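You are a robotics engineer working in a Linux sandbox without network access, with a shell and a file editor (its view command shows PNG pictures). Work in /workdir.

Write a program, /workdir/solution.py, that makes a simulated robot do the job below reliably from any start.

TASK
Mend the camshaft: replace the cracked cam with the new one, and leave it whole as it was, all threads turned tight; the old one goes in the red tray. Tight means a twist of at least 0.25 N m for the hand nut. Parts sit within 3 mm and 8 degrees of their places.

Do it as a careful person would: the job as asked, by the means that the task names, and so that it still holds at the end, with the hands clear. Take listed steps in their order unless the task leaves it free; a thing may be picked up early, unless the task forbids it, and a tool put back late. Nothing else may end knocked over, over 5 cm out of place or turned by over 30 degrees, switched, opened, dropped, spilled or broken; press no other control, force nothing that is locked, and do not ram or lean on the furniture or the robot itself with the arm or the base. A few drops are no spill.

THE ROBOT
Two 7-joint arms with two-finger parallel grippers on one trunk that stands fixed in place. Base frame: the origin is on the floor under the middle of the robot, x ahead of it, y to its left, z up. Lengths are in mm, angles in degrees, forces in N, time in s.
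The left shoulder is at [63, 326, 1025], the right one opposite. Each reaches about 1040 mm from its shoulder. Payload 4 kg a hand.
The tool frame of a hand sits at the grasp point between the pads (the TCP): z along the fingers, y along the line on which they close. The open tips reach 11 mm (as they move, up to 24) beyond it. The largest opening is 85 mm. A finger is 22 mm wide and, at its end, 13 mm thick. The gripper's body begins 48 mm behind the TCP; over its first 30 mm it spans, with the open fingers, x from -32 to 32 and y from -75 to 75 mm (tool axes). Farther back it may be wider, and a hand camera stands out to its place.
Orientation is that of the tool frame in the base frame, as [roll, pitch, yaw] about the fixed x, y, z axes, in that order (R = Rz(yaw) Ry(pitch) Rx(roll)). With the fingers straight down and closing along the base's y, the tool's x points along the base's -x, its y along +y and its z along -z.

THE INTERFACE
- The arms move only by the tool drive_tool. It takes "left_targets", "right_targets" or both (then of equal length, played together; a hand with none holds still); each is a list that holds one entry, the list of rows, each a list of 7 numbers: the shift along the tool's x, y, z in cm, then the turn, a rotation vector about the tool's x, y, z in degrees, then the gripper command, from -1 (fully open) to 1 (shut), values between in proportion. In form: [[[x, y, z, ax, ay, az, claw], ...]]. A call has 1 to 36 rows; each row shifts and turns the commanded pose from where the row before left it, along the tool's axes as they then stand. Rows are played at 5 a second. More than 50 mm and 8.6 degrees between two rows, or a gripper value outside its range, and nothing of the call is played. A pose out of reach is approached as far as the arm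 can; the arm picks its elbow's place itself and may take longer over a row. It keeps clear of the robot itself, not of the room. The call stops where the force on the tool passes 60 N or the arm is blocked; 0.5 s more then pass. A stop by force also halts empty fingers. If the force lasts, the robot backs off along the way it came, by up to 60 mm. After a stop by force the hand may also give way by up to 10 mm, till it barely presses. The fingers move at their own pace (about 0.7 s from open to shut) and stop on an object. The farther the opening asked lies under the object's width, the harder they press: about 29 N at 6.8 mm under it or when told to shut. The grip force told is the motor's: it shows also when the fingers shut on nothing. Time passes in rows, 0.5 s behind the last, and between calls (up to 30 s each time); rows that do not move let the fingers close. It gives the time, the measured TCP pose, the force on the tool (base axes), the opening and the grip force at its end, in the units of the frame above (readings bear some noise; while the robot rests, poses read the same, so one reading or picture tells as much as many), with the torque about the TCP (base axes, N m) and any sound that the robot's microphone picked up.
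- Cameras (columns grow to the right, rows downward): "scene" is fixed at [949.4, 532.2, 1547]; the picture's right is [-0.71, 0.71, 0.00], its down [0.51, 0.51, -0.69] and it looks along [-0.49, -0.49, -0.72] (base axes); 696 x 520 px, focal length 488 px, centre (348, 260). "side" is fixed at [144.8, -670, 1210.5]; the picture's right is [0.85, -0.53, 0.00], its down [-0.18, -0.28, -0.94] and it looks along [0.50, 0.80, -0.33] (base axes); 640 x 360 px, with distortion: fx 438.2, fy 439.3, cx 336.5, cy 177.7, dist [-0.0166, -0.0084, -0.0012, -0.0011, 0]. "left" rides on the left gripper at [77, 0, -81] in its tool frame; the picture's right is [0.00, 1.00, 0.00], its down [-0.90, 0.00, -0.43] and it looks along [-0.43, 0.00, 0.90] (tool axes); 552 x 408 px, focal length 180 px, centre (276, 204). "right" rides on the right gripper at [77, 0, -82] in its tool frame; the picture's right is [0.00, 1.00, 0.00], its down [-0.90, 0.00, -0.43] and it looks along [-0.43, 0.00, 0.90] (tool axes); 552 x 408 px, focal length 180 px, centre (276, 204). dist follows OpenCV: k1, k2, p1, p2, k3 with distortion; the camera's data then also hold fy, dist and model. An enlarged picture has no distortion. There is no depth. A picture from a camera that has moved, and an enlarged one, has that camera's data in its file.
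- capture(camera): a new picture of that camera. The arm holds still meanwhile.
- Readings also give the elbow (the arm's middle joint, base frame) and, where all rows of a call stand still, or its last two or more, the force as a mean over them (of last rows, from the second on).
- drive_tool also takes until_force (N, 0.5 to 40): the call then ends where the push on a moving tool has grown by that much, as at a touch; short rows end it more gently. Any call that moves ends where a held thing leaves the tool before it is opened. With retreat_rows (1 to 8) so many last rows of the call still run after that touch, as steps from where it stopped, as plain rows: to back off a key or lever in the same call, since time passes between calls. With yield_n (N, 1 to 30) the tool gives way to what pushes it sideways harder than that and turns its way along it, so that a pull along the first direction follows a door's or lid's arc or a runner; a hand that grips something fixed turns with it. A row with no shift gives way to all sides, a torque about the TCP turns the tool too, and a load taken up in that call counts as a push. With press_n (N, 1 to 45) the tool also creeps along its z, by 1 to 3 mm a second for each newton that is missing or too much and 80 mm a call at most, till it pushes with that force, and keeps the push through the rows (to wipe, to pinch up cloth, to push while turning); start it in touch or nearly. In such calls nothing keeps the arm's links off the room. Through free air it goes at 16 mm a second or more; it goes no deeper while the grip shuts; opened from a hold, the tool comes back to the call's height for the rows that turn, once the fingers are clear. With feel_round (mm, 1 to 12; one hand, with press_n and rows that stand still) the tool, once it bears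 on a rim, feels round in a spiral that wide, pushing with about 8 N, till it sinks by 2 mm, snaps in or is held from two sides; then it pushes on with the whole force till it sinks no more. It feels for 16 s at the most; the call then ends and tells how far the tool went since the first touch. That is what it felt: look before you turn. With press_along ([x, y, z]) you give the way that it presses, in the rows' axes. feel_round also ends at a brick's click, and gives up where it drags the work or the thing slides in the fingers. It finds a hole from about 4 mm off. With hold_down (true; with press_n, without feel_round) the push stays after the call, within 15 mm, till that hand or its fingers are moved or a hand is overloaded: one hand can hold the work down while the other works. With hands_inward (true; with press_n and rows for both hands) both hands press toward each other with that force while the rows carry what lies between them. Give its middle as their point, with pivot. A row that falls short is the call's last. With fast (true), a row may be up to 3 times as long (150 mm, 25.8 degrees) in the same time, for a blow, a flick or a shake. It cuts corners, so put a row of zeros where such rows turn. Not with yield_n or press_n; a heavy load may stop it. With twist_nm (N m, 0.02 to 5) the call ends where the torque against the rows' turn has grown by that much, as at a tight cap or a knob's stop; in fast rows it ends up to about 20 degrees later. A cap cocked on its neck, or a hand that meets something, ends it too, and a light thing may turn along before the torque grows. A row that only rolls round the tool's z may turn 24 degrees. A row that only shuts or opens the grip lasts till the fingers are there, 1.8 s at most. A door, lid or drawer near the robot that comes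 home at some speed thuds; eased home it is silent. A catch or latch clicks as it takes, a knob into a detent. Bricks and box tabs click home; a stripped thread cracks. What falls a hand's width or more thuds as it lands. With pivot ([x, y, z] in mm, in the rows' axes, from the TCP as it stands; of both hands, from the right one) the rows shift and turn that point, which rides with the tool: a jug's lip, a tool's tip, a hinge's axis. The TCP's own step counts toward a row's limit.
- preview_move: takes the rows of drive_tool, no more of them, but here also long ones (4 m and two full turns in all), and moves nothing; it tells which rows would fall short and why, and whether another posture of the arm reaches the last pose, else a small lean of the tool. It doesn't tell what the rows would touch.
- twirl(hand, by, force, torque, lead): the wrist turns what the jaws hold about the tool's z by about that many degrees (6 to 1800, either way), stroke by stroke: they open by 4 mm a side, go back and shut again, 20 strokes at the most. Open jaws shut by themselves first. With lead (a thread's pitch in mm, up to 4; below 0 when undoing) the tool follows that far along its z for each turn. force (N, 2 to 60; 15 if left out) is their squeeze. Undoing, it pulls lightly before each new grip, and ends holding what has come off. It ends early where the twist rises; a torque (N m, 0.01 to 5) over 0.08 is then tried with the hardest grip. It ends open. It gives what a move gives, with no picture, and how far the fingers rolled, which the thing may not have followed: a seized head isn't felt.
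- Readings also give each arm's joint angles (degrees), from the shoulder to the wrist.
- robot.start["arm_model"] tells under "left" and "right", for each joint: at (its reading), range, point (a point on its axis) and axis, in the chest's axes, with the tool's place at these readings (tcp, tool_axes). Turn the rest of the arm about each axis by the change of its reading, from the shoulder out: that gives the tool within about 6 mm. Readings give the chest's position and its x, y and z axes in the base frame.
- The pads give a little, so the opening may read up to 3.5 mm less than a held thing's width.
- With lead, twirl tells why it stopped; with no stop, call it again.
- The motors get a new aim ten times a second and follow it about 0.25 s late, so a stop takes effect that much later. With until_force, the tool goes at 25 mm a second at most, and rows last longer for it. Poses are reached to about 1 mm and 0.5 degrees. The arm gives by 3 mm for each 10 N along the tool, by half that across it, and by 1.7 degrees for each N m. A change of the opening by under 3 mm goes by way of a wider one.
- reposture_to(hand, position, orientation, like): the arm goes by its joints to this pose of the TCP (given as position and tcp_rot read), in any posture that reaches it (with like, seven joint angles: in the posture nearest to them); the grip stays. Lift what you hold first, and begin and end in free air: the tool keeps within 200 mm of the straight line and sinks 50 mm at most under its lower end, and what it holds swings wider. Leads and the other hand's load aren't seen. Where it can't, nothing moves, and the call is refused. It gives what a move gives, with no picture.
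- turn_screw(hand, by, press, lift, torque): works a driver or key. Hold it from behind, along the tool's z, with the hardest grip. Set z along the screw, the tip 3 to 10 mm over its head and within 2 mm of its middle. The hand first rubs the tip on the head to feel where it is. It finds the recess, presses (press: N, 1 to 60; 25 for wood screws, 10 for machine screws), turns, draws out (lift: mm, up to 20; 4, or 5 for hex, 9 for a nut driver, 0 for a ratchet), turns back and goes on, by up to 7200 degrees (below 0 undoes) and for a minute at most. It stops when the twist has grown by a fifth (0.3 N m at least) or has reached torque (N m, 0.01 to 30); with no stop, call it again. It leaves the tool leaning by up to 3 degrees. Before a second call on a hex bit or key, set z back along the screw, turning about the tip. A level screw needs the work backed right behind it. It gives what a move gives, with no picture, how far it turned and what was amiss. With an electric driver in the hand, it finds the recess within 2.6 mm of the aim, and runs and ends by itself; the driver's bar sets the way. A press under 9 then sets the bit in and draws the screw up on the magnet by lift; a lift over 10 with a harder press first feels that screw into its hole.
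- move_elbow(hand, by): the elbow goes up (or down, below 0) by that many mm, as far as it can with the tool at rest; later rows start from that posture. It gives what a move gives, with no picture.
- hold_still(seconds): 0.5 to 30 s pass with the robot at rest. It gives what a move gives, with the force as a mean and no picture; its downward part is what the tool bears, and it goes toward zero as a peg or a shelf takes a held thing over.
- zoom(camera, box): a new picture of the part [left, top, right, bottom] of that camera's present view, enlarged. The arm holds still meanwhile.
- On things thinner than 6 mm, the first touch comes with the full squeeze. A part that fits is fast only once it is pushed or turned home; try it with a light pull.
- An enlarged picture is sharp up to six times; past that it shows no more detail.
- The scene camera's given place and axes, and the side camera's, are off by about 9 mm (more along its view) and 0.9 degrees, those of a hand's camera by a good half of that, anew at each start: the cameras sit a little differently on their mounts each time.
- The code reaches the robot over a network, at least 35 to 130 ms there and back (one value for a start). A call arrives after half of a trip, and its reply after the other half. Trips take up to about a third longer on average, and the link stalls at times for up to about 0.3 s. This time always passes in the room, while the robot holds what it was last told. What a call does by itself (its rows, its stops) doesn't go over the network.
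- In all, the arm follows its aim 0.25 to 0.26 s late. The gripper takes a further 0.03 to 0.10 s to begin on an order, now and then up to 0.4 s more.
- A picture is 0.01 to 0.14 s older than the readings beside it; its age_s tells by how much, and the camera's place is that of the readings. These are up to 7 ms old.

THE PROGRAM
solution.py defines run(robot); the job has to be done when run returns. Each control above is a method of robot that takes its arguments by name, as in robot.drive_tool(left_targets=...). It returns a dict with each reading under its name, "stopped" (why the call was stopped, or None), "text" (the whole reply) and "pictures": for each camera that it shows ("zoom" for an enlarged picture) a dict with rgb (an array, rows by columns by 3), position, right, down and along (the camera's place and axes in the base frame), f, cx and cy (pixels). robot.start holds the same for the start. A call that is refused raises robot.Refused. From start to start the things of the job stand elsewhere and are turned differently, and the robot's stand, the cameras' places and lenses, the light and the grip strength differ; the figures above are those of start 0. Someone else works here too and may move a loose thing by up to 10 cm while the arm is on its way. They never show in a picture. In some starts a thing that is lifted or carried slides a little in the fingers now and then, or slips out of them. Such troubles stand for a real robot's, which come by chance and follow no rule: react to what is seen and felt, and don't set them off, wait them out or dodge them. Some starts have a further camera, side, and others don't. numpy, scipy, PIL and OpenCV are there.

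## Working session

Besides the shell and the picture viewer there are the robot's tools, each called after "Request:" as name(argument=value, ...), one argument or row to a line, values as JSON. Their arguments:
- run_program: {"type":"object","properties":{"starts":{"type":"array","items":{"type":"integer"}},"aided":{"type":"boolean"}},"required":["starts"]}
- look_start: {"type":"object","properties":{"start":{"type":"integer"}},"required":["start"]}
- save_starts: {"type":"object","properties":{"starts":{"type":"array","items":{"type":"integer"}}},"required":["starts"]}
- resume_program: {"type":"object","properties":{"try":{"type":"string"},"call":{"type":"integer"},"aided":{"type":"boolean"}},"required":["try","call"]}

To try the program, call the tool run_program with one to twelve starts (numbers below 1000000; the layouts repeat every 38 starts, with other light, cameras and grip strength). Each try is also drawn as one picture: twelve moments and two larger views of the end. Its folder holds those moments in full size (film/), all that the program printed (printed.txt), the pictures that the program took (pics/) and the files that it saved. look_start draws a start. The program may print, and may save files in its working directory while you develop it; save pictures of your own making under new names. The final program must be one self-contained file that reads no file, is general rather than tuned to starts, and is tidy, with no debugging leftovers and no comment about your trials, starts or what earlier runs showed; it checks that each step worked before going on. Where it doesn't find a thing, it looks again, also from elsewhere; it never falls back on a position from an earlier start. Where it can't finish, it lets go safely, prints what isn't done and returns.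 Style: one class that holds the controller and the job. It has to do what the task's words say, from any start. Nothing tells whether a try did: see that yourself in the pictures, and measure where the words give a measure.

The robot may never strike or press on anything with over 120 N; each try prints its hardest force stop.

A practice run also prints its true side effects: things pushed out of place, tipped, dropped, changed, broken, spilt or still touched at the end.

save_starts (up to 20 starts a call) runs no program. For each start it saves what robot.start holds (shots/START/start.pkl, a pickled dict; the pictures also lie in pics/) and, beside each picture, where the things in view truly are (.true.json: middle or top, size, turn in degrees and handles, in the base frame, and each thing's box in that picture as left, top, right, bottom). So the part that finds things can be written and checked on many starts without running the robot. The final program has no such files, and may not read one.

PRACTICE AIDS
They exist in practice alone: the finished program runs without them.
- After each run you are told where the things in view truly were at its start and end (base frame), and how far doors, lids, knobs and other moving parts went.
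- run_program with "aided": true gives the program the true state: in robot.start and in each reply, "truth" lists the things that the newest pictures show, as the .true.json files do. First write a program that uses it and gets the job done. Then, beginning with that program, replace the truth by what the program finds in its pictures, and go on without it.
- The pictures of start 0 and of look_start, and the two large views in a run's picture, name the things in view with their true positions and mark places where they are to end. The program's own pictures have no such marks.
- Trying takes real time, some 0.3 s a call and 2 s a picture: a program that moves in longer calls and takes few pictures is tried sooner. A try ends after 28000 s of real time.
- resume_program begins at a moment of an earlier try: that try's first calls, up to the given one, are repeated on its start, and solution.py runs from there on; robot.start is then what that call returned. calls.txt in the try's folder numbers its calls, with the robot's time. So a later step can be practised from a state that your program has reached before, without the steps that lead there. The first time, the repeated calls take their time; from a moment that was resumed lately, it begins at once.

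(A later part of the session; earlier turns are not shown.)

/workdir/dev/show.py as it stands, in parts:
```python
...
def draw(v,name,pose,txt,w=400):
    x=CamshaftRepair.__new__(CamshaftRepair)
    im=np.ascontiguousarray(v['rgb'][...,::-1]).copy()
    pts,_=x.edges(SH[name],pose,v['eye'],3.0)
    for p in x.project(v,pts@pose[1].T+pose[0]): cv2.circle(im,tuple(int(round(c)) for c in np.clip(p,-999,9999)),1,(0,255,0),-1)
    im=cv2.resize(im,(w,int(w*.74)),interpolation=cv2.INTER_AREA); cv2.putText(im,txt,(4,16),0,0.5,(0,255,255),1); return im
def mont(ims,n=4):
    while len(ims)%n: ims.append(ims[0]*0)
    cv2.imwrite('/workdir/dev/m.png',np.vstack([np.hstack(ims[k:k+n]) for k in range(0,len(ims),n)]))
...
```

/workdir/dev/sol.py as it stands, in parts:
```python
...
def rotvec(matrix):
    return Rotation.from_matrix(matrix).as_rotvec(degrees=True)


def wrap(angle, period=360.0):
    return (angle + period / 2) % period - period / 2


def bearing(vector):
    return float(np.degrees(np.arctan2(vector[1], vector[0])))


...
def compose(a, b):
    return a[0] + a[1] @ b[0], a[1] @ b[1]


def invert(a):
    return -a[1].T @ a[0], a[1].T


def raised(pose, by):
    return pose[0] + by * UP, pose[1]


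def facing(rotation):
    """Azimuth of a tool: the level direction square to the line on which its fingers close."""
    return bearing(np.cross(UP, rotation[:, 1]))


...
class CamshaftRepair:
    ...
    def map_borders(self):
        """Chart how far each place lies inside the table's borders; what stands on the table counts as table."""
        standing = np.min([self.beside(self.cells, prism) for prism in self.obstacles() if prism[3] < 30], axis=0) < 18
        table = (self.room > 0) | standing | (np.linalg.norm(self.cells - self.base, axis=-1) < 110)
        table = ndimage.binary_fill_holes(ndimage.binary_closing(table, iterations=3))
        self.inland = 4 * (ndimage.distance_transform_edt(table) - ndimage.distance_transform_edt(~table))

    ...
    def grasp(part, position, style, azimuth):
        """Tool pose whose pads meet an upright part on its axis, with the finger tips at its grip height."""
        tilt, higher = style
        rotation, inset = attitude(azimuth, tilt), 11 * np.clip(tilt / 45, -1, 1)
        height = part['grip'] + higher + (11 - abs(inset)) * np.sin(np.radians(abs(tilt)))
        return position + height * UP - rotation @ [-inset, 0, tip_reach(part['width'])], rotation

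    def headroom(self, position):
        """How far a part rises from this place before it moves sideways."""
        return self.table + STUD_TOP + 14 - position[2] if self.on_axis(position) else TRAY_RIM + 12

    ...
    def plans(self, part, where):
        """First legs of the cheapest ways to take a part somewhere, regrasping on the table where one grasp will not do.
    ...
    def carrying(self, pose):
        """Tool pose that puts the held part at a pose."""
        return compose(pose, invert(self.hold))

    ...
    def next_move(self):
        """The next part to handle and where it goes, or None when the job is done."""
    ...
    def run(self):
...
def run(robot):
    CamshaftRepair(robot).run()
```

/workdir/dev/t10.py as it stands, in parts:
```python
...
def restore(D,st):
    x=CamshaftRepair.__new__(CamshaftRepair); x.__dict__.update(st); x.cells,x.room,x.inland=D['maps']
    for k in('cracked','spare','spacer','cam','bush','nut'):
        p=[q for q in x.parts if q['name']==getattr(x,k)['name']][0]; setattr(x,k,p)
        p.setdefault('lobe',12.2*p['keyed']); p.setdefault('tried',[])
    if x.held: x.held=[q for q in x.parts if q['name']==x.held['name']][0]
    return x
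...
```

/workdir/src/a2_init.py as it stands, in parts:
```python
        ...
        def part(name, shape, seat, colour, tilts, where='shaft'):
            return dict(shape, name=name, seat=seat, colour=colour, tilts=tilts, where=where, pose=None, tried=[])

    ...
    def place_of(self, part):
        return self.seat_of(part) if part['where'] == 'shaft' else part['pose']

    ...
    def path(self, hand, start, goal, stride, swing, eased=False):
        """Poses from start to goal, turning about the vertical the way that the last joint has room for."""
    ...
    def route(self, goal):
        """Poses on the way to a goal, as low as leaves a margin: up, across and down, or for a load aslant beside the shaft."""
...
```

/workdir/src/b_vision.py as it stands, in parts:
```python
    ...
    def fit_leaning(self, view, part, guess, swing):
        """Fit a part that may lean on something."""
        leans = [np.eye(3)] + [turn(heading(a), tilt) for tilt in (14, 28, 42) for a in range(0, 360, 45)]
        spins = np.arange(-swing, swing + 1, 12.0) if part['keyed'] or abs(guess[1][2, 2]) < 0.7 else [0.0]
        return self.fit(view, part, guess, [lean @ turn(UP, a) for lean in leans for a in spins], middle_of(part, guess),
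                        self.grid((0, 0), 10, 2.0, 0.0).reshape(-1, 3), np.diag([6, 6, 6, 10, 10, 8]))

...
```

```bash
cd /workdir && cat > dev/t17.py <<'E'
import sys,pickle,glob; sys.path.insert(0,'/workdir/dev')
from t10 import *
from multiprocessing import Pool
def one(run):
    D=pickle.load(open(run+'/log.pkl','rb')); L=D['log']
    x=restore(D,[e for e in L if e[0]=='state' and e[2]['base'] is not None and e[2]['tray'] is not None][0][2]); x.room=x.room.copy(); out=[]; t=time.time()
    for _ in range(20):
        nm=x.next_move()
        if not nm: break
        x.map_borders(); part,where=nm; start=x.place_of(part)
        plan=next(x.plans(part,where),None)
        if plan is None: out.append('NOPLAN '+part['name']); break
        hand,fl,style,az,kind,goal,there=plan
        take=x.grasp(part,start[0],style,az); x.hand=hand; x.held=part; x.hold=compose(invert(take),start); was=part['where']; part['where']='hand'
        x.now[hand+'_opening']=part['width']
        x.aim[hand]=raised(take,x.headroom(start[0]) if was=='shaft' else 25)
        g=x.carrying(raised(goal,x.headroom(goal[0]) if kind!='table' else 25)); r=x.route(g)
        diag=len(r)==2 and min(np.linalg.norm((r[0][0]-e[0])[:2]) for e in(g,x.aim[hand]))>1
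        tw=round(wrap(az-bearing(start[1][:,0]),180)) if part['keyed'] else ''
        out.append(f"{part['name'][:2]}{kind[1]}{hand[0].upper()}{style[0]}{'/' if diag else '|'}{tw}")
        x.held=None; part.update(where=kind,pose=goal)
    return f"{run[-7:]} {time.time()-t:.0f}s "+' '.join(out)
if __name__=='__main__':
    for r in Pool(2).map(one,sorted(sum((glob.glob('/workdir/runs/'+a) for a in sys.argv[1:]),[]))): print(r)
E
python3 dev/t17.py '013_*' '012_*'; python3 - <<'E'
import sys; sys.path.insert(0,'/workdir/dev')
from t10 import *
D=pickle.load(open('/workdir/runs/012_start1/log.pkl','rb')); x=restore(D,D['end']); e=[e for e in D['log'] if e[0]=='rest' and e[1]==127][0]
r=x.fit_leaning(e[2],x.cam,e[4],180); print(r[1],r[0][0]-x.base,r[0][1][:,2].round(2))
E
```

```text
_start1 15s haaL0/ beaL30/ upaL30/0 spaL30/ craR55/0 crrR15|0 nehL62|-10 sphL30/ uphL30/0 behL30/ hahL0/
start11 19s haaL0/ beaL30/ upaL30/0 spaL30/ craL55/-10 crrL15|0 neaL15|-10 nehL55/-10 sphL30/ uphL30/0 behL30/ hahL0/
start12 13s haaR0/ beaR30/ upaR30/0 spaR30/ crrR55/0 nehR55/0 sphR30/ uphR30/0 behR30/ hahR0/
start15 17s haaL0/ beaL30/ upaL30/0 spaL30/ craL55/-10 crrL15|0 nehR55/0 sphR30/ uphR30/10 behR30/ hahL0/
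start16 17s haaR0/ beaR30/ upaR30/0 spaR30/ craR55/10 crrR15|0 neaL30|0 nehL55/-10 sphL30/ uphR30/0 behR30/ hahR0/
_start2 18s haaR0/ beaR30/ upaR30/0 spaR30/ craR55|10 crrR15|0 nehR55/0 sphR30/ uphR30/0 behR30/ hahR0/
_start5 21s haaL0/ beaL30/ upaR30/0 spaR30/ craR62|10 crrR30|0 nehR55/-10 sphR30/ uphR30/0 behR30/ hahL0/
_start7 18s haaR0/ beaR30/ upaR30/0 spaR30/ craR55/10 crrR15|0 neaL15|0 nehR55/10 sphR30/ uphR30/0 behR30/ hahR0/
_start8 18s haaR0/ beaR30/ upaR30/0 spaR30/ craR55/0 crrR15|0 neaL0|0 nehR55/0 sphR30/ uphR30/0 behR30/ hahR0/
_start9 14s haaR0/ beaR30/ upaR30/0 spaR30/ craR55/0 crrR15|0 nehL55/0 sphL30/ uphR30/0 behR30/ hahR0/
start17 15s haaR0/ beaR30/ upaR30/0 spaR30/ craR55/0 crrR15|0 neaL0|0 nehL55/0 sphL30/ uphR30/0 behR30/ hahR0/
start18 18s haaR0/ beaR30/ upaR30/0 spaR30/ craR55/0 crrR15|0 neaL0|0 nehR55/10 sphR30/ uphR30/0 behR30/ hahR0/
start19 17s haaL0/ beaL30/ upaL30/0 spaL30/ craR55/10 crrR15|0 nehL55/10 sphL30/ uphL30/0 behL30/ hahL0/
start21 13s haaR0/ beaR30/ upaR30/0 spaR30/ crrR55/0 nehL55/0 sphL30/ uphR30/0 behR30/ hahR0/
start22 17s haaR0/ beaR30/ upaR30/0 spaR30/ craR55/0 crrR15|0 nehL55/0 sphR30/ uphR30/0 behR30/ hahR0/
start23 17s haaL0/ beaL30/ upaL30/0 spaL30/ craL55/-10 crrR15|0 neaL15|0 nehL55/-10 sphL30/ uphL30/0 behL30/ hahL0/
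start24 17s haaR0/ beaR30/ upaR30/0 spaR30/ craR55/0 crrR15|0 neaL0|0 nehR55|0 sphR30/ uphR30/0 behR30/ hahR0/
start25 18s haaL0/ beaL30/ upaL30/0 spaL30/ craL55/0 crrL15|0 nehL55/-10 sphL30/ uphL30/0 behL30/ hahL0/
start26 13s haaL0/ beaL30/ upaL30/0 spaL30/ crrR55/0 nehL55/10 sphL30/ uphL30/0 behL30/ hahL0/
start27 16s haaL0/ beaL30/ upaL30/0 spaL30/ craL55/-10 crrL15|0 nehL55/20 sphL30/ uphL30/0 behL30/ hahL0/
start28 20s haaL0/ beaL30/ upaL30/0 spaL30/ craL55|0 crrL15|0 neaL0|10 nehR55/-10 sphR30/ uphL30/0 behL30/ hahL0/
start29 17s haaL0/ beaL30/ upaL30/0 spaL30/ craL55|0 crrL15|0 neaL15|0 nehL55|0 sphL30/ uphL30/0 behL30/ hahL0/
0.7271040044056224 [  0.7   2.2 132. ] [0.  0.2 1. ]
```

Request:
run_program(
  starts=[55,59,60,61,64,66,31,33,34,35,36,37],
)

```text
start 55: the program ran to its end; ended at 1027 s after 298 calls; force stops 0; side effects: none; picture: runs/014_start55/film.png
truly, at the start (base frame, mm): cam middle [660.0, 195.0, 748.0], turned 25.0 degrees; spacer tube middle [585.0, -50.0, 816.0], turned -90.0 degrees; cam middle [573.0, -50.0, 854.0], turned -90.0 degrees; bearing bush middle [585.0, -50.0, 870.0], turned -90.0 degrees; hand nut middle [585.0, -50.0, 890.0], turned -90.0 degrees; cracked cam middle [573.0, -50.0, 778.0], turned -90.0 degrees; worn tray top [537.0, -341.0, 744.0], turned -94.0 degrees; red tray middle [537.0, -341.0, 757.0], turned -94.0 degrees
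truly, at the end (base frame, mm): cam middle [573.0, -50.0, 778.0], turned -90.0 degrees; spacer tube middle [585.0, -49.0, 816.0], turned -91.0 degrees; cam middle [572.0, -50.0, 854.0], turned -90.0 degrees; bearing bush middle [586.0, -50.0, 870.0], turned -90.0 degrees; hand nut middle [585.0, -50.0, 890.0], turned 69.0 degrees; cracked cam middle [526.0, -341.0, 752.0], turned -100.0 degrees; worn tray top [537.0, -341.0, 744.0], turned -94.0 degrees; red tray middle [537.0, -341.0, 757.0], turned -94.0 degrees
Done: the new cam is in, the hand nut is tight and the cracked cam lies in the tray.
{}

start 59: the program ran to its end; ended at 901 s after 242 calls; force stops 0; side effects: none; picture: runs/014_start59/film.png
truly, at the start (base frame, mm): cam middle [605.0, 94.0, 748.0], turned -155.0 degrees; spacer tube middle [585.0, -100.0, 816.0], turned -90.0 degrees; cam middle [573.0, -100.0, 854.0], turned -90.0 degrees; bearing bush middle [585.0, -100.0, 870.0], turned -90.0 degrees; hand nut middle [585.0, -100.0, 890.0], turned -90.0 degrees; cracked cam middle [573.0, -100.0, 778.0], turned -90.0 degrees; worn tray top [713.0, -358.0, 744.0], turned -117.0 degrees
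truly, at the end (base frame, mm): cam middle [573.0, -100.0, 778.0], turned -90.0 degrees; spacer tube middle [585.0, -100.0, 816.0], turned -89.0 degrees; cam middle [572.0, -100.0, 854.0], turned -90.0 degrees; bearing bush middle [584.0, -100.0, 870.0], turned -87.0 degrees; hand nut middle [585.0, -100.0, 890.0], turned 78.0 degrees; cracked cam middle [704.0, -340.0, 752.0], turned -120.0 degrees; worn tray top [711.0, -358.0, 744.0], turned -116.0 degrees
Done: the new cam is in, the hand nut is tight and the cracked cam lies in the tray.
{}

start 60: the program ran to its end; ended at 1000 s after 274 calls; force stops 0; side effects: none; picture: runs/014_start60/film.png
truly, at the start (base frame, mm): cam middle [601.0, 163.0, 748.0], turned -126.0 degrees; spacer tube middle [585.0, 0.0, 816.0], turned -90.0 degrees; cam middle [573.0, 0.0, 854.0], turned -90.0 degrees; bearing bush middle [585.0, 0.0, 870.0], turned -90.0 degrees; hand nut middle [585.0, 0.0, 890.0], turned -90.0 degrees; cracked cam middle [573.0, 0.0, 778.0], turned -90.0 degrees; worn tray top [542.0, -328.0, 744.0], turned -70.0 degrees; red tray middle [542.0, -328.0, 757.0], turned -70.0 degrees
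truly, at the end (base frame, mm): cam middle [573.0, 0.0, 778.0], turned -90.0 degrees; spacer tube middle [584.0, 0.0, 816.0], turned -71.0 degrees; cam middle [572.0, 0.0, 854.0], turned -90.0 degrees; bearing bush middle [585.0, 0.0, 870.0], turned -91.0 degrees; hand nut middle [585.0, 0.0, 890.0], turned 67.0 degrees; cracked cam middle [531.0, -329.0, 752.0], turned -90.0 degrees; worn tray top [542.0, -328.0, 744.0], turned -70.0 degrees; red tray middle [542.0, -328.0, 757.0], turned -70.0 degrees
Done: the new cam is in, the hand nut is tight and the cracked cam lies in the tray.
{}

start 61: the program ran to its end; ended at 1032 s after 266 calls; force stops 0; side effects: none; picture: runs/014_start61/film.png
truly, at the start (base frame, mm): cam middle [604.0, 125.0, 748.0], turned 139.0 degrees; spacer tube middle [635.0, 0.0, 816.0], turned -90.0 degrees; cam middle [623.0, 0.0, 854.0], turned -90.0 degrees; bearing bush middle [635.0, 0.0, 870.0], turned -90.0 degrees; hand nut middle [635.0, 0.0, 890.0], turned -90.0 degrees; cracked cam middle [623.0, 0.0, 778.0], turned -90.0 degrees; worn tray top [737.0, -193.0, 744.0], turned -101.0 degrees
truly, at the end (base frame, mm): cam middle [623.0, 0.0, 778.0], turned -90.0 degrees; spacer tube middle [635.0, 1.0, 816.0], turned -90.0 degrees; cam middle [622.0, 1.0, 854.0], turned -90.0 degrees; bearing bush middle [635.0, 0.0, 870.0], turned -90.0 degrees; hand nut middle [635.0, 0.0, 890.0], turned 54.0 degrees; cracked cam middle [722.0, -198.0, 752.0], turned -80.0 degrees; worn tray top [737.0, -193.0, 744.0], turned -101.0 degrees
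Done: the new cam is in, the hand nut is tight and the cracked cam lies in the tray.
{}

start 64: the program ran to its end; ended at 938 s after 263 calls; force stops 0; side effects: none; picture: runs/014_start64/film.png
truly, at the start (base frame, mm): cam middle [612.0, 193.0, 748.0], turned -127.0 degrees; spacer tube middle [585.0, 50.0, 816.0], turned -90.0 degrees; cam middle [573.0, 50.0, 854.0], turned -90.0 degrees; bearing bush middle [585.0, 50.0, 870.0], turned -90.0 degrees; hand nut middle [585.0, 50.0, 890.0], turned -90.0 degrees; cracked cam middle [573.0, 50.0, 778.0], turned -90.0 degrees; worn tray top [652.0, -162.0, 744.0], turned -58.0 degrees; red tray middle [652.0, -162.0, 757.0], turned -58.0 degrees
truly, at the end (base frame, mm): cam middle [573.0, 50.0, 778.0], turned -90.0 degrees; spacer tube middle [585.0, 50.0, 816.0], turned -91.0 degrees; cam middle [573.0, 50.0, 854.0], turned -90.0 degrees; bearing bush middle [586.0, 50.0, 870.0], turned -90.0 degrees; hand nut middle [585.0, 50.0, 890.0], turned 65.0 degrees; cracked cam middle [641.0, -167.0, 752.0], turned -69.0 degrees; worn tray top [652.0, -162.0, 744.0], turned -58.0 degrees
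Done: the new cam is in, the hand nut is tight and the cracked cam lies in the tray.
{}

start 66: the program ran to its end; ended at 1083 s after 315 calls; force stops 0; side effects: none; picture: runs/014_start66/film.png
truly, at the start (base frame, mm): cam middle [461.0, 161.0, 748.0], turned 45.0 degrees; spacer tube middle [485.0, 0.0, 816.0], turned -90.0 degrees; cam middle [473.0, 0.0, 854.0], turned -90.0 degrees; bearing bush middle [485.0, 0.0, 870.0], turned -90.0 degrees; hand nut middle [485.0, 0.0, 890.0], turned -90.0 degrees; cracked cam middle [473.0, 0.0, 778.0], turned -90.0 degrees; worn tray top [505.0, -256.0, 744.0], turned -79.0 degrees; red tray middle [505.0, -256.0, 757.0], turned -79.0 degrees
truly, at the end (base frame, mm): cam middle [473.0, 0.0, 778.0], turned -90.0 degrees; spacer tube middle [484.0, 0.0, 816.0], turned -91.0 degrees; cam middle [473.0, 0.0, 854.0], turned -90.0 degrees; bearing bush middle [484.0, 0.0, 870.0], turned -90.0 degrees; hand nut middle [485.0, 0.0, 890.0], turned 83.0 degrees; cracked cam middle [497.0, -249.0, 752.0], turned -130.0 degrees; worn tray top [505.0, -256.0, 744.0], turned -79.0 degrees; red tray middle [505.0, -256.0, 757.0], turned -79.0 degrees
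Done: the new cam is in, the hand nut is tight and the cracked cam lies in the tray.
{'the new cam slipped out of the fingers': 1}

start 31: the program ran to its end; ended at 1054 s after 324 calls; force stops 0; side effects: none; picture: runs/014_start31/film.png
truly, at the start (base frame, mm): cam middle [599.0, 202.0, 748.0], turned -177.0 degrees; spacer tube middle [585.0, 50.0, 816.0], turned -90.0 degrees; cam middle [573.0, 50.0, 854.0], turned -90.0 degrees; bearing bush middle [585.0, 50.0, 870.0], turned -90.0 degrees; hand nut middle [585.0, 50.0, 890.0], turned -90.0 degrees; cracked cam middle [573.0, 50.0, 778.0], turned -90.0 degrees; worn tray top [607.0, -202.0, 744.0], turned -129.0 degrees; red tray middle [607.0, -202.0, 757.0], turned -129.0 degrees
truly, at the end (base frame, mm): cam middle [572.0, 50.0, 778.0], turned -90.0 degrees; spacer tube middle [585.0, 51.0, 816.0], turned -90.0 degrees; cam middle [573.0, 50.0, 854.0], turned -90.0 degrees; bearing bush middle [585.0, 51.0, 870.0], turned -89.0 degrees; hand nut middle [585.0, 50.0, 890.0], turned 72.0 degrees; cracked cam middle [594.0, -193.0, 752.0], turned -130.0 degrees; worn tray top [607.0, -202.0, 744.0], turned -129.0 degrees
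Done: the new cam is in, the hand nut is tight and the cracked cam lies in the tray.
{'the hand nut does not go down to its sea': 1}

start 33: the program ran to its end; ended at 963 s after 266 calls; force stops 0; side effects: none; picture: runs/014_start33/film.png
truly, at the start (base frame, mm): cam middle [512.0, 135.0, 748.0], turned -104.0 degrees; spacer tube middle [535.0, 0.0, 816.0], turned -90.0 degrees; cam middle [523.0, 0.0, 854.0], turned -90.0 degrees; bearing bush middle [535.0, 0.0, 870.0], turned -90.0 degrees; hand nut middle [535.0, 0.0, 890.0], turned -90.0 degrees; cracked cam middle [523.0, 0.0, 778.0], turned -90.0 degrees; worn tray top [607.0, -332.0, 744.0], turned -125.0 degrees
truly, at the end (base frame, mm): cam middle [523.0, 1.0, 778.0], turned -90.0 degrees; spacer tube middle [535.0, -1.0, 816.0], turned -87.0 degrees; cam middle [523.0, 0.0, 854.0], turned -90.0 degrees; bearing bush middle [535.0, 1.0, 870.0], turned -90.0 degrees; hand nut middle [535.0, 0.0, 890.0], turned 70.0 degrees; cracked cam middle [597.0, -335.0, 752.0], turned -77.0 degrees; worn tray top [607.0, -332.0, 744.0], turned -125.0 degrees; red tray middle [607.0, -332.0, 757.0], turned -125.0 degrees
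Done: the new cam is in, the hand nut is tight and the cracked cam lies in the tray.
{}

start 34: the program ran to its end; ended at 1014 s after 279 calls; force stops 0; side effects: none; picture: runs/014_start34/film.png
truly, at the start (base frame, mm): cam middle [678.0, 113.0, 748.0], turned 109.0 degrees; spacer tube middle [635.0, -100.0, 816.0], turned -90.0 degrees; cam middle [623.0, -100.0, 854.0], turned -90.0 degrees; bearing bush middle [635.0, -100.0, 870.0], turned -90.0 degrees; hand nut middle [635.0, -100.0, 890.0], turned -90.0 degrees; cracked cam middle [623.0, -100.0, 778.0], turned -90.0 degrees; worn tray top [672.0, -362.0, 744.0], turned -73.0 degrees; red tray middle [672.0, -362.0, 757.0], turned -73.0 degrees
truly, at the end (base frame, mm): cam middle [623.0, -100.0, 778.0], turned -90.0 degrees; spacer tube middle [635.0, -100.0, 816.0], turned -89.0 degrees; cam middle [623.0, -99.0, 854.0], turned -90.0 degrees; bearing bush middle [636.0, -100.0, 870.0], turned -89.0 degrees; hand nut middle [635.0, -100.0, 890.0], turned 71.0 degrees; cracked cam middle [658.0, -356.0, 752.0], turned -110.0 degrees; worn tray top [672.0, -362.0, 744.0], turned -73.0 degrees
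Done: the new cam is in, the hand nut is tight and the cracked cam lies in the tray.
{}

start 35: the program ran to its end; ended at 986 s after 270 calls; force stops 0; side effects: none; picture: runs/014_start35/film.png
truly, at the start (base frame, mm): cam middle [442.0, 120.0, 748.0], turned -44.0 degrees; spacer tube middle [485.0, 0.0, 816.0], turned -90.0 degrees; cam middle [473.0, 0.0, 854.0], turned -90.0 degrees; bearing bush middle [485.0, 0.0, 870.0], turned -90.0 degrees; hand nut middle [485.0, 0.0, 890.0], turned -90.0 degrees; cracked cam middle [473.0, 0.0, 778.0], turned -90.0 degrees; worn tray top [465.0, -202.0, 744.0], turned -122.0 degrees; red tray middle [465.0, -202.0, 757.0], turned -122.0 degrees; camshaft leaflet middle [734.0, 178.0, 873.0], turned -88.0 degrees
truly, at the end (base frame, mm): cam middle [473.0, 0.0, 778.0], turned -90.0 degrees; spacer tube middle [485.0, -1.0, 816.0], turned -91.0 degrees; cam middle [472.0, 1.0, 854.0], turned -90.0 degrees; bearing bush middle [485.0, 1.0, 870.0], turned -89.0 degrees; hand nut middle [485.0, 0.0, 890.0], turned 93.0 degrees; cracked cam middle [453.0, -201.0, 752.0], turned -100.0 degrees; worn tray top [465.0, -202.0, 744.0], turned -122.0 degrees; red tray middle [465.0, -202.0, 757.0], turned -122.0 degrees
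Done: the new cam is in, the hand nut is tight and the cracked cam lies in the tray.
{}

start 36: the program ran to its end; ended at 1021 s after 276 calls; force stops 0; side effects: none; picture: runs/014_start36/film.png
truly, at the start (base frame, mm): cam middle [621.0, 174.0, 748.0], turned -75.0 degrees; spacer tube middle [635.0, 0.0, 816.0], turned -90.0 degrees; cam middle [623.0, 0.0, 854.0], turned -90.0 degrees; bearing bush middle [635.0, 0.0, 870.0], turned -90.0 degrees; hand nut middle [635.0, 0.0, 890.0], turned -90.0 degrees; cracked cam middle [623.0, 0.0, 778.0], turned -90.0 degrees; worn tray top [741.0, -329.0, 744.0], turned -123.0 degrees
truly, at the end (base frame, mm): cam middle [622.0, 0.0, 778.0], turned -90.0 degrees; spacer tube middle [634.0, 0.0, 816.0], turned -92.0 degrees; cam middle [622.0, 0.0, 854.0], turned -90.0 degrees; bearing bush middle [634.0, 0.0, 870.0], turned -88.0 degrees; hand nut middle [635.0, 0.0, 890.0], turned -131.0 degrees; cracked cam middle [727.0, -329.0, 752.0], turned -90.0 degrees; worn tray top [741.0, -329.0, 744.0], turned -123.0 degrees
Done: the new cam is in, the hand nut is tight and the cracked cam lies in the tray.
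{'the fingers did not get hold of the hand': 1}

start 37: the program ran to its end; ended at 1023 s after 282 calls; force stops 0; side effects: none; picture: runs/014_start37/film.png
truly, at the start (base frame, mm): cam middle [622.0, 119.0, 748.0], turned -18.0 degrees; spacer tube middle [585.0, 0.0, 816.0], turned -90.0 degrees; cam middle [573.0, 0.0, 854.0], turned -90.0 degrees; bearing bush middle [585.0, 0.0, 870.0], turned -90.0 degrees; hand nut middle [585.0, 0.0, 890.0], turned -90.0 degrees; cracked cam middle [573.0, 0.0, 778.0], turned -90.0 degrees; worn tray top [570.0, -258.0, 744.0], turned -86.0 degrees; red tray middle [570.0, -258.0, 757.0], turned -86.0 degrees
truly, at the end (base frame, mm): cam middle [573.0, 0.0, 778.0], turned -90.0 degrees; spacer tube middle [586.0, 1.0, 816.0], turned -96.0 degrees; cam middle [573.0, 0.0, 854.0], turned -90.0 degrees; bearing bush middle [585.0, -1.0, 870.0], turned -96.0 degrees; hand nut middle [585.0, 0.0, 890.0], turned 55.0 degrees; cracked cam middle [561.0, -262.0, 752.0], turned -81.0 degrees; worn tray top [570.0, -258.0, 744.0], turned -86.0 degrees
Done: the new cam is in, the hand nut is tight and the cracked cam lies in the tray.
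{}
```

```bash
cd /workdir; grep -B26 -A16 "EXC" runs/014_start31/trace.txt | grep -v -E "still|engage" | cut -c1-150; echo; grep -B7 -A8 "EXC" runs/014_start36/trace.txt | grep -v -E "still|engage" | cut -c1-170; echo; grep -A7 "lay tray" runs/014_start59/trace.txt | cut -c1-150; grep -m1 "tray" runs/014_start59/trace.txt
```

```text
[762 #250] == transfer hand nut table -> shaft [119.6 108.    0. ] -170
[762 #251] pick hand nut z [0.0, 0.0, -1.0] az -20 42.0
[768 #254] sight hand nut table q 0.69 [118.5 109.   -0. ] shift [-1.1  1.  -0. ] axis [-0.0, 0.0, 1.0]
[777 #258] picked True 42.1 36.0 [16.6, 62.5, 5.1, 49.2, -4.9, 68.4, 8.1]
[781 #260] fit_held hand nut q 0.8 shift [ 0.2  1.8 -0.1] rot [-0. -0.  0.]
[785 #262]   stop stopped in row 7 (left hand): TOUCH [585.2  48.1 922.9] [0.6, -0.2, -0.1] 42.1 
[787 #264] slide to 150.0 True [  0.1  -0.3 150. ]
[788 #265]   stop stopped in row 3 (left hand): TOUCH [585.4  47.9 923. ] [-0.2, -0.1, 0.2] 42.1 
[788 #265] bear_down 147.0 rests at 6.7
[790 #266] slide to 168.0 True [  0.2  -0.4 168.1]
[790 #267] fit_held hand nut q 0.82 shift [ 0.3 -0.4 -0. ] rot [-0. -0. -0.]
[795 #269]   stop stopped in row 7 (left hand): TOUCH [585.   48.1 922.8] [0.3, 0.3, -0.1] 42.1 
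[797 #271] slide to 150.0 True [ -0.1   0.  150. ]
[798 #272]   stop stopped in row 2 (left hand): TOUCH [585.2  48.  922.8] [-0.1, 0.3, 0.6] 42.1 
[798 #272] bear_down 147.0 rests at 6.5
[800 #273] slide to 168.0 True [  0.4  -0.4 167.8]
[800 #274] fit_held hand nut q 0.81 shift [-0.4  0.2  0.3] rot [ 0.  0. -0.]
[805 #276]   stop stopped in row 7 (left hand): TOUCH [585.6  47.4 922.9] [0.5, 0.3, 0.4] 42.1 
[808 #278] slide to 150.0 True [  0.3  -0.4 150. ]
[809 #279]   stop stopped in row 3 (left hand): TOUCH [585.8  47.3 922.9] [-0.4, 0.0, 0.6] 42.1 
[809 #279] bear_down 147.0 rests at 6.9
[811 #280] slide to 168.0 True [  0.3  -1.1 168. ]
[811 #280] EXC RuntimeError('the hand nut does not go down to its seat') 
[812 #281] slide to 168.0 True [  0.3  -1.5 168. ]
[812 #282] fit_held hand nut q 0.81 shift [ 0.5 -0.  -0.1] rot [-0. -0.  0.]
[812 #283] lay table [ 96. 156.   0.] -161 1.0
[818 #285] fit_held hand nut q 0.81 shift [-0.  -0.2 -0.2] rot [-0. -0. -0.]
[823 #287]   stop stopped in row 12 (left hand): TOUCH [682.  204.4 769.1] [-0.4, 0.6, 0.3] 42.1 
[823 #287] bear_down 0.0 rests at -0.2
[828 #290] sight hand nut table q 0.64 [ 97.  154.7  -0.1] shift [ 1.  -1.3 -0.1] axis [-0.0, 0.0, 1.0]
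[828 #290] == transfer hand nut table -> shaft [ 97.  154.7   0. ] -161
[828 #291] pick hand nut z [0.0, 0.0, -1.0] az -11 42.0
[832 #294] sight hand nut table q 0.67 [ 97.2 155.   -0. ] shift [ 0.2  0.3 -0. ] axis [-0.0, 0.0, 1.0]
[841 #298] picked True 41.9 35.7 [13.7, 57.9, 5.6, 59.6, -5.1, 62.7, 2.7]
[844 #300] fit_held hand nut q 0.8 shift [ 0.2  1.7 -0.3] rot [-0. -0.  0.]
[849 #302] slide to 150.0 True [  0.1  -0.  150. ]
[850 #303]   stop stopped in row 3 (left hand): TOUCH [585.1  50.1 915.4] [-1.8, 2.3, -1.0] 41.9 

[733 #223] slide to 125.0 True [ -0.2   0.1 125. ]
[734 #224]   stop stopped in row 3 (right hand): TOUCH [631.   -1.7 887.6] [1.2, -0.4, 0.8] 35.1 
[734 #224] bear_down 122.0 rests at -0.1
[739 #226] == transfer hand nut table -> shaft [   0.  -143.8    0. ] 170
[739 #227] pick hand nut z [0.0, 0.0, -1.0] az 20 42.0
[744 #230] sight hand nut table q 0.75 [  -1. -143.   -0.] shift [-1.   0.8 -0. ] axis [-0.0, 0.0, 1.0]
[755 #235] EXC RuntimeError('the fingers did not get hold of the hand nut') 
[761 #241] sight hand nut None q 0.67 [ -83.9 -149.3    0. ] shift [ 0.1 -1.3  0. ] axis [-0.0, 0.0, 1.0]
[761 #241] == transfer hand nut table -> shaft [ -83.9 -149.3    0. ] 0
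[761 #242] pick hand nut z [0.0, 0.0, -1.0] az -90 42.0
[790 #245] sight hand nut table q 0.72 [ -83.4 -148.8   -0.1] shift [ 0.5  0.5 -0.1] axis [0.0, 0.0, 1.0]
[799 #249] picked True 41.2 30.7 [33.3, 46.5, 22.1, 89.3, -21.3, 48.4, -93.1]
[808 #252] fit_held hand nut q 0.81 shift [-0.4  0.6 -0.3] rot [ 0.1  0.  -0. ]

[487 #124] lay tray [ 130.8 -246.6    4. ] 150 1.0
[491 #126] tray (array([ 128., -256.,    0.]), 63)
[491 #127] fit_held cracked cam q 0.68 shift [ 0.2 -0.2 -0. ] rot [-0.  -0.   0.4]
[499 #129]   stop stopped in row 20 (right hand): TOUCH [ 706.4 -339.9  769.4] [0.3, 0.7, 0.4] 41.4 
[499 #129] bear_down 4.0 rests at -0.1
[503 #132] sight cracked cam tray q 0.71 [ 130.3 -246.1    4.1] shift [-0.5  0.6  0.1] axis [-0.0, 0.0, 1.0]
[503 #132] == transfer new cam table -> shaft [ 25.9 183.    0. ] 115
[522 #137] reposture_to left None [-1.9, 14.5, 2.6, 109.1, 112.0, -56.7, -69.4]
[66 #37] tray (array([ 124., -260.,    0.]), 63)
```

View /workdir/runs/014_start59/film.png

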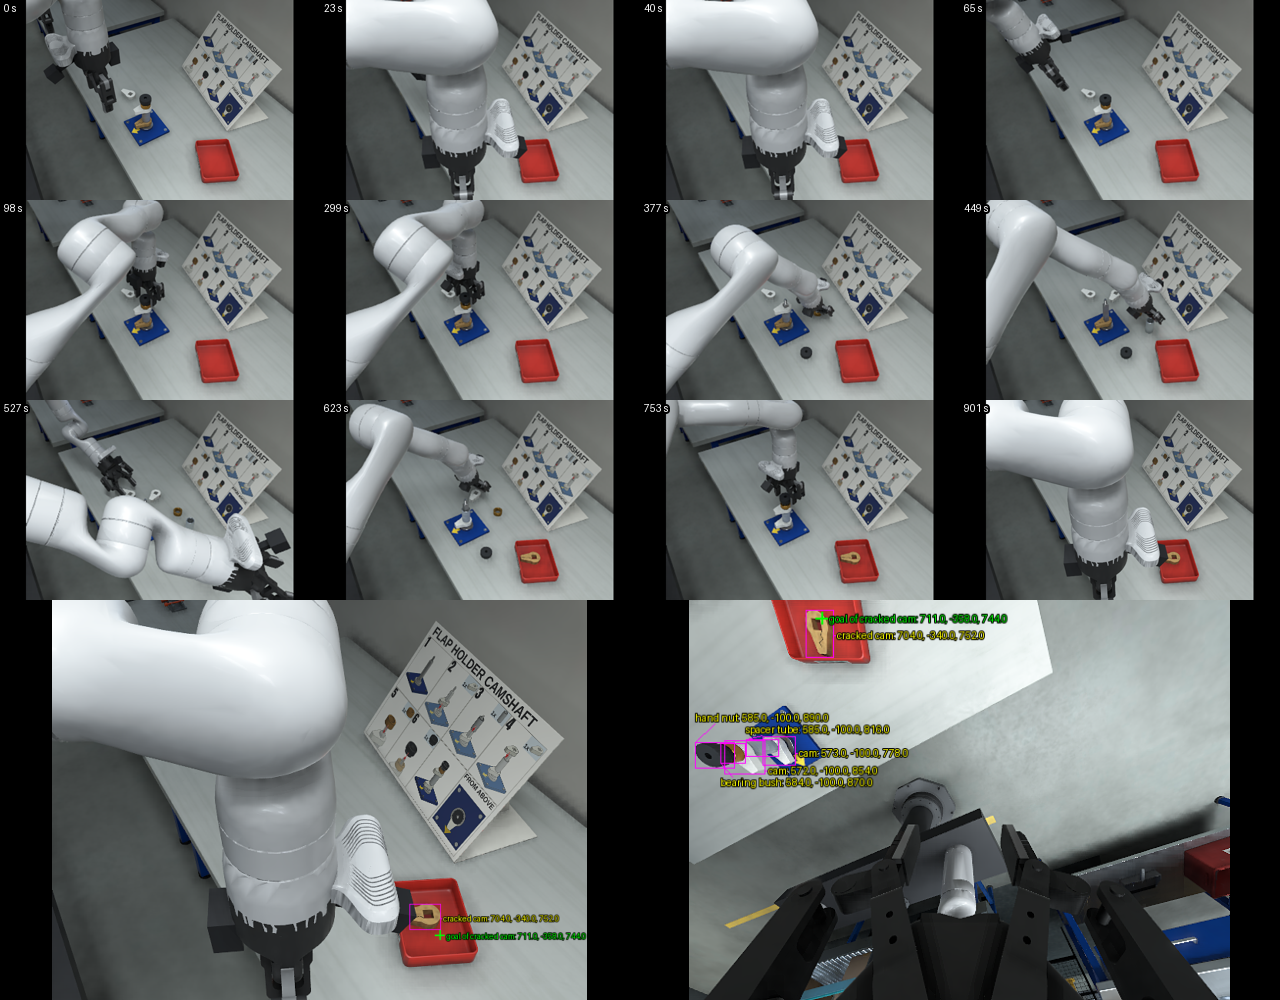

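```bash
cd /workdir && cat > dev/t18.py <<'E'
import sys,pickle,glob,re; sys.path.insert(0,'/workdir/dev')
from t10 import *
for run in sorted(glob.glob('/workdir/runs/01[34]_*')):
    D=pickle.load(open(run+'/log.pkl','rb')); L=D['log']; x=restore(D,D['end']); o={'left':[],'right':[]}
    for e in L:
        if e[0]=='held':
            y=compose(invert(e[5]),e[-1][0]); c=y[0]+y[1]@[0,0,8]
            o[e[2]['camera']].append(f"{e[3][0]}{c[1]:+.1f}")
    print(run[-7:],'L',*o['left'][:9],'| R',*o['right'][:9])
E
python3 dev/t18.py; grep -E "^\S+ \S+ cal|twirl" runs/014_start31/trace.txt | cut -c1-150
```

```text
start17 L | R h-0.2 b-0.3 u+0.1 s-0.2
start18 L n+0.2 n-1.3 | R h-0.3 b-0.4 u-0.5 s-0.2 c-0.4 c-0.5
start19 L h+0.2 b+0.9 u+0.9 s+0.8 n+1.3 s+0.6 u+1.1 b+0.4 h+0.8 | R c+0.4 c+0.2
start21 L | R h-0.6 b+0.1 u+0.1 s+0.1
start22 L h-1.5 b+0.8 u-0.0 s+0.9 | R
start23 L h+0.7 b+0.3 u+0.5 s+0.7 | R
start24 L n+1.1 n-0.4 s-0.4 u-0.6 b-0.0 h-0.4 | R h-0.0 b+0.3 u+0.5 s+0.3 c+0.1 c-0.3
start25 L h+0.7 b-0.5 u-1.0 s-0.7 c-1.2 c-0.8 n-0.8 s-1.0 u-1.1 | R
start26 L h-1.9 b+0.5 u+0.7 s+0.3 | R
start27 L u+0.4 s+0.2 c+0.6 c+0.4 n+0.0 s+0.6 u+0.1 b+0.0 h-0.6 | R
start28 L h+0.7 b-0.9 u-0.3 s-0.7 | R
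start29 L h+0.1 b+1.4 u+0.9 s+1.2 c+1.5 n+0.7 h+1.6 h+1.5 | R c+0.4 n+0.2 s+0.4 u+0.3 b+0.1
start31 L h+0.7 b-1.7 u-1.5 s-1.7 c-1.0 c-1.5 n-1.3 n-1.0 s-1.2 | R
start33 L | R h-0.1 b-0.1 u+0.5 s+0.3 c+0.5 c+0.4 n+0.2 s+0.1 u+0.5
start34 L n+0.2 | R h-0.3 b+0.1 u-0.0 s+0.3 c-0.2 c-0.2 n+0.1 s-0.2 u+0.0
start35 L h-0.0 b+1.4 u+1.3 s+0.9 h+1.5 | R c+0.4 c+0.2 n+0.6 s-0.1 u+0.1 b-0.2
start36 L | R h-0.5 b-0.6 u-0.7 s-0.1 c-0.9 c-0.7 n-0.4 s-0.7 u-0.8
start37 L h+1.3 b-0.3 u-0.1 s-0.0 s-0.2 u+0.3 b+0.0 h+0.0 | R c+0.8 c+0.3 n+0.4 n+0.5
start55 L n-1.1 n-1.4 s-1.1 | R h-0.2 b-0.1 u-0.2 s-0.1 c-0.4 c-0.3 u-0.2 b-0.2 h-0.3
start59 L n+1.4 s+1.3 | R h+0.4 b-0.2 u-0.2 s-0.1 c+0.2 u+0.4 b+0.1 h-0.2
start60 L n+1.9 s+1.8 | R h-0.4 b+0.4 u-0.0 s+0.6 c+0.3 c+0.4 u+0.2 b+0.5 h+0.4
start61 L h-0.3 b+0.8 u+1.1 s+0.8 c+0.6 n+1.4 s+1.1 u+1.1 b+0.8 | R c-0.2 n-0.7
start64 L h-1.0 b+0.7 u+1.0 s+1.0 c+1.0 n+0.9 s+1.3 u+1.4 b+1.2 | R c-0.1
start66 L h-1.3 b+1.4 u+0.9 s+0.2 c+1.2 c+1.1 n-0.9 n+1.1 s+1.3 | R
[35 #17] cal right [585.5  49.8 740. ] -179.8 [ -1.5   2.3 -10.2   0.1  -0.3   0.3] [170. 173. 173.]
[61 #33] cal left [586.1  50.6 739.9] 179.9 [-2.   2.   5.7 -0.  -0.3 -0.2] [170. 174. 176.]
[172 #47] twirl -720 left -720.0 None [584.6  50.5 911.2] 62.0 
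[241 #51] twirl -720 left -720.0 None [584.9  50.1 913.2] 62.0 
[311 #55] twirl -720 left -720.0 None [585.5  50.4 917.5] 61.9 
[328 #59] twirl -720 left -180.0 it has come off its thread and is still held [584.   50.1 922.2] 42.1 
[904 #306] twirl 720 left 720.0 None [585.3  50.  915. ] 61.9 
[963 #310] twirl 720 left 720.0 None [584.9  50.6 910. ] 61.9 
[1022 #314] twirl 720 left 720.0 None [585.2  50.2 908.5] 61.9 
[1043 #318] twirl 720 left 21.0 the twist at the wrist rose to the torque asked for [585.8  48.7 907.2] 61.9 
```

```bash
cd /workdir && python3 - <<'E'
import sys,pickle,glob,re; sys.path.insert(0,'/workdir/dev')
from t10 import *
from show import draw,mont
np.set_printoptions(precision=2)
ims=[]
for run in ['014_start31','014_start64']:
    D=pickle.load(open('runs/'+run+'/log.pkl','rb')); L=D['log']; x=restore(D,D['end'])
    for e in L:
        if e[0]=='held' and e[2]['camera']=='left':
            y=compose(invert(e[5]),e[-1][0]); c=y[0]+y[1]@[0,0,8]; cam=compose(invert(e[5]),e[2]['told'])
            if run[-2:]=='31' or e[3][0]=='h': print(run[-2:],e[1],e[3][:5],c,'cam',cam[0],(rotvec(cam[1]@x.lens['left'][1].T)),'az',round(facing(e[5][1])))
            if e[3][0]=='h' and len(ims)<8: ims.append(draw(e[2],e[3],e[-1][0],f"{run[-2:]} #{e[1]} {c[1]:.1f}",480))
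mont([ims[k] for k in(0,1,-1)],3)
E
```

```text
31 66 hand  [-2.64  0.67 21.17] cam [ 76.54   1.18 -82.03] [-0.05 -0.01  0.04] az 160
31 81 beari [-6.26 -1.66 19.71] cam [ 77.3   -1.25 -81.75] [-0.12  0.17  0.07] az -30
31 95 upper [-6.46 -1.54 18.29] cam [ 77.51  -1.18 -81.7 ] [-0.11  0.12  0.02] az -30
31 109 space [-26.95  -1.72  55.13] cam [ 77.73  -0.99 -81.96] [-0.11  0.22  0.08] az -20
31 130 crack [-6.77 -1.05 20.1 ] cam [ 77.8   -0.8  -80.96] [-0.2   0.18  0.02] az 0
31 151 crack [-4.46 -1.54 17.75] cam [ 77.15  -1.19 -82.12] [-0.14  0.2   0.09] az -40
31 166 new c [-1.84 -1.33 18.52] cam [ 77.78  -0.94 -81.57] [-0.18  0.1   0.05] az 0
31 185 new c [-7.5  -1.04 16.76] cam [ 78.04  -0.84 -81.14] [-0.18  0.17  0.02] az 0
31 209 space [-25.84  -1.21  54.38] cam [ 77.62  -0.96 -81.62] [-0.07  0.19  0.06] az -20
31 224 upper [-5.02 -1.15 18.59] cam [ 77.69  -0.85 -81.69] [-0.14  0.17  0.04] az 0
31 245 beari [-6.84 -1.3  18.77] cam [ 77.4   -0.99 -82.05] [-0.14  0.2   0.04] az -30
31 260 hand  [ 0.15 -1.7  21.44] cam [ 76.89  -1.28 -81.9 ] [-0.14  0.19  0.08] az -30
31 267 hand  [ 0.6  -1.48 21.45] cam [ 77.36  -1.05 -81.93] [-0.13  0.18  0.06] az -30
31 274 hand  [ 0.18 -1.42 21.15] cam [ 77.14  -1.04 -82.43] [-0.13  0.17  0.06] az -30
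31 282 hand  [ 0.65 -1.69 21.27] cam [ 77.34  -1.27 -82.03] [-0.12  0.18  0.04] az -30
31 285 hand  [ 0.68 -1.53 21.44] cam [ 77.45  -1.07 -81.97] [-0.11  0.19  0.08] az -12
31 300 hand  [-0.28 -1.72 20.98] cam [ 77.04  -1.23 -81.96] [-0.08  0.17  0.09] az -30
64 63 hand  [-1.63 -0.97 21.65] cam [ 76.93  -0.99 -82.07] [-0.02  0.02  0.05] az 170
64 239 hand  [-0.44  0.85 20.59] cam [ 77.19   0.82 -82.13] [-0.01  0.09  0.08] az -29
```

View /workdir/dev/m.png

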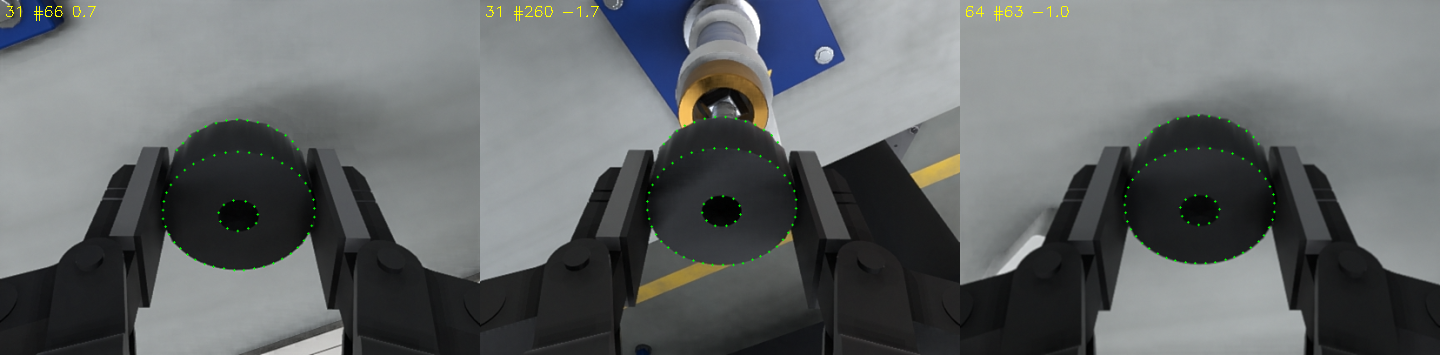

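```bash
cd /workdir && sed -n 260,266p runs/014_start31/calls.txt; cat > solution.py <<'E'
import numpy as np
def run(robot):
    s=robot.start
    print([k for k in s if k not in('pictures','text')][:40])
    claw=1-2*30/85
    print(s['left_position'],s['left_force'])
    r=robot.drive_tool(left_targets=[[[0,0,0,0,0,0,claw]]*3],press_n=8,feel_round=4,press_along=[0,0,1])
    print(r['stopped'],r['text'][:900])
    r=robot.hold_still(seconds=1); print(r['left_position'],r['left_force'],r['left_opening'])
E
```

```text
260 780.7 s zoom
261 782.8 s drive_tool
262 784.8 s drive_tool
263 785.9 s hold_still
264 787.3 s drive_tool
265 788.5 s drive_tool
266 790.5 s drive_tool
```

Request:
resume_program(
  try="014_start31",
  call=265,
)

```text
start 31: the program ran to its end; ended at 796 s after 2 calls; force stops 0; side effects: shaft nut is still touched; picture: runs/015_start31/film.png
truly, at the start (base frame, mm): cam middle [599.0, 202.0, 748.0], turned -177.0 degrees; spacer tube middle [585.0, 50.0, 816.0], turned -90.0 degrees; cam middle [573.0, 50.0, 854.0], turned -90.0 degrees; bearing bush middle [585.0, 50.0, 870.0], turned -90.0 degrees; hand nut middle [585.0, 50.0, 890.0], turned -90.0 degrees; cracked cam middle [573.0, 50.0, 778.0], turned -90.0 degrees; worn tray top [607.0, -202.0, 744.0], turned -129.0 degrees; red tray middle [607.0, -202.0, 757.0], turned -129.0 degrees
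truly, at the end (base frame, mm): cam middle [573.0, 50.0, 778.0], turned -90.0 degrees; spacer tube middle [585.0, 49.0, 816.0], turned -108.0 degrees; cam middle [735.0, -97.0, 748.0], turned -119.0 degrees; bearing bush middle [584.0, 50.0, 854.0], turned -91.0 degrees; hand nut middle [585.0, 50.0, 899.0], turned 89.0 degrees; cracked cam middle [595.0, -194.0, 752.0], turned -130.0 degrees; worn tray top [607.0, -202.0, 744.0], turned -129.0 degrees; red tray middle [607.0, -202.0, 757.0], turned -129.0 degrees; camshaft leaflet middle [928.0, 157.0, 873.0], turned -80.0 degrees
['stopped', 'time', 'left_position', 'left_tcp_rot', 'left_force', 'left_ft_torque', 'left_opening', 'left_finger_force', 'left_joint angles', 'left_elbow', 'right_position', 'right_tcp_rot', 'right_force', 'right_ft_torque', 'right_opening', 'right_finger_force', 'right_joint angles', 'right_elbow', "left joints allow a turn about the tool's z of", 'chest position', 'chest axes', 'stopped in row 3 (left hand)', 'arm_model']
[585.1, 47.2, 916.5] [-0.7, 0.5, 1.5]
stopped in row 3 (left hand): it sank and bears again, or is held from two sides; the commanded pose is now the measured one time: 794.6
left_position: [589.3, 47.5, 909.4]
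left_tcp_rot: [-179.8, 0.0, -30.3]
left_force: [-0.1, -0.6, -0.3]
left_mean force: [-0.49, 0.64, 6.53]
left_ft_torque: [0.03, -0.01, 0.04]
left_opening: 42.2
left_finger_force: 32.6
left_joint angles: [28.1, 45.8, 0.1, 62.6, 0.1, 71.6, 2.3]
left_elbow: [329.1, 191.5, 1318.6]
right_position: [402.3, -418.0, 1120.1]
right_tcp_rot: [179.9, 0.2, -13.7]
right_force: [-0.2, -0.2, -0.2]
right_mean force: [0.14, -0.09, -0.16]
right_ft_torque: [-0.03, 0.03, 0.02]
right_opening: 85.2
right_finger_force: 0.0
right_joint angles: [3.3, 5.2, 20.1, 87.6, -1.7, 87.6, 3.1]
right_elbow: [101.3, -331.3, 1442.5]
left joints allow a turn about the tool's z of: [200.0, -200.0]
the left tool went since the first touch: [4.1, 0.4, -7.0]
chest position: [-0.1, -0.0, 1024.6]
chest axes: [[1.0, 0.0, 0.0], [0.0, 1.0, 0.0], [0.0, 0.0, 1.0]]
stopped in row 3 (left hand)
[589.3, 47.5, 909.4] [-0.1, 0.3, -0.1] 42.2
```

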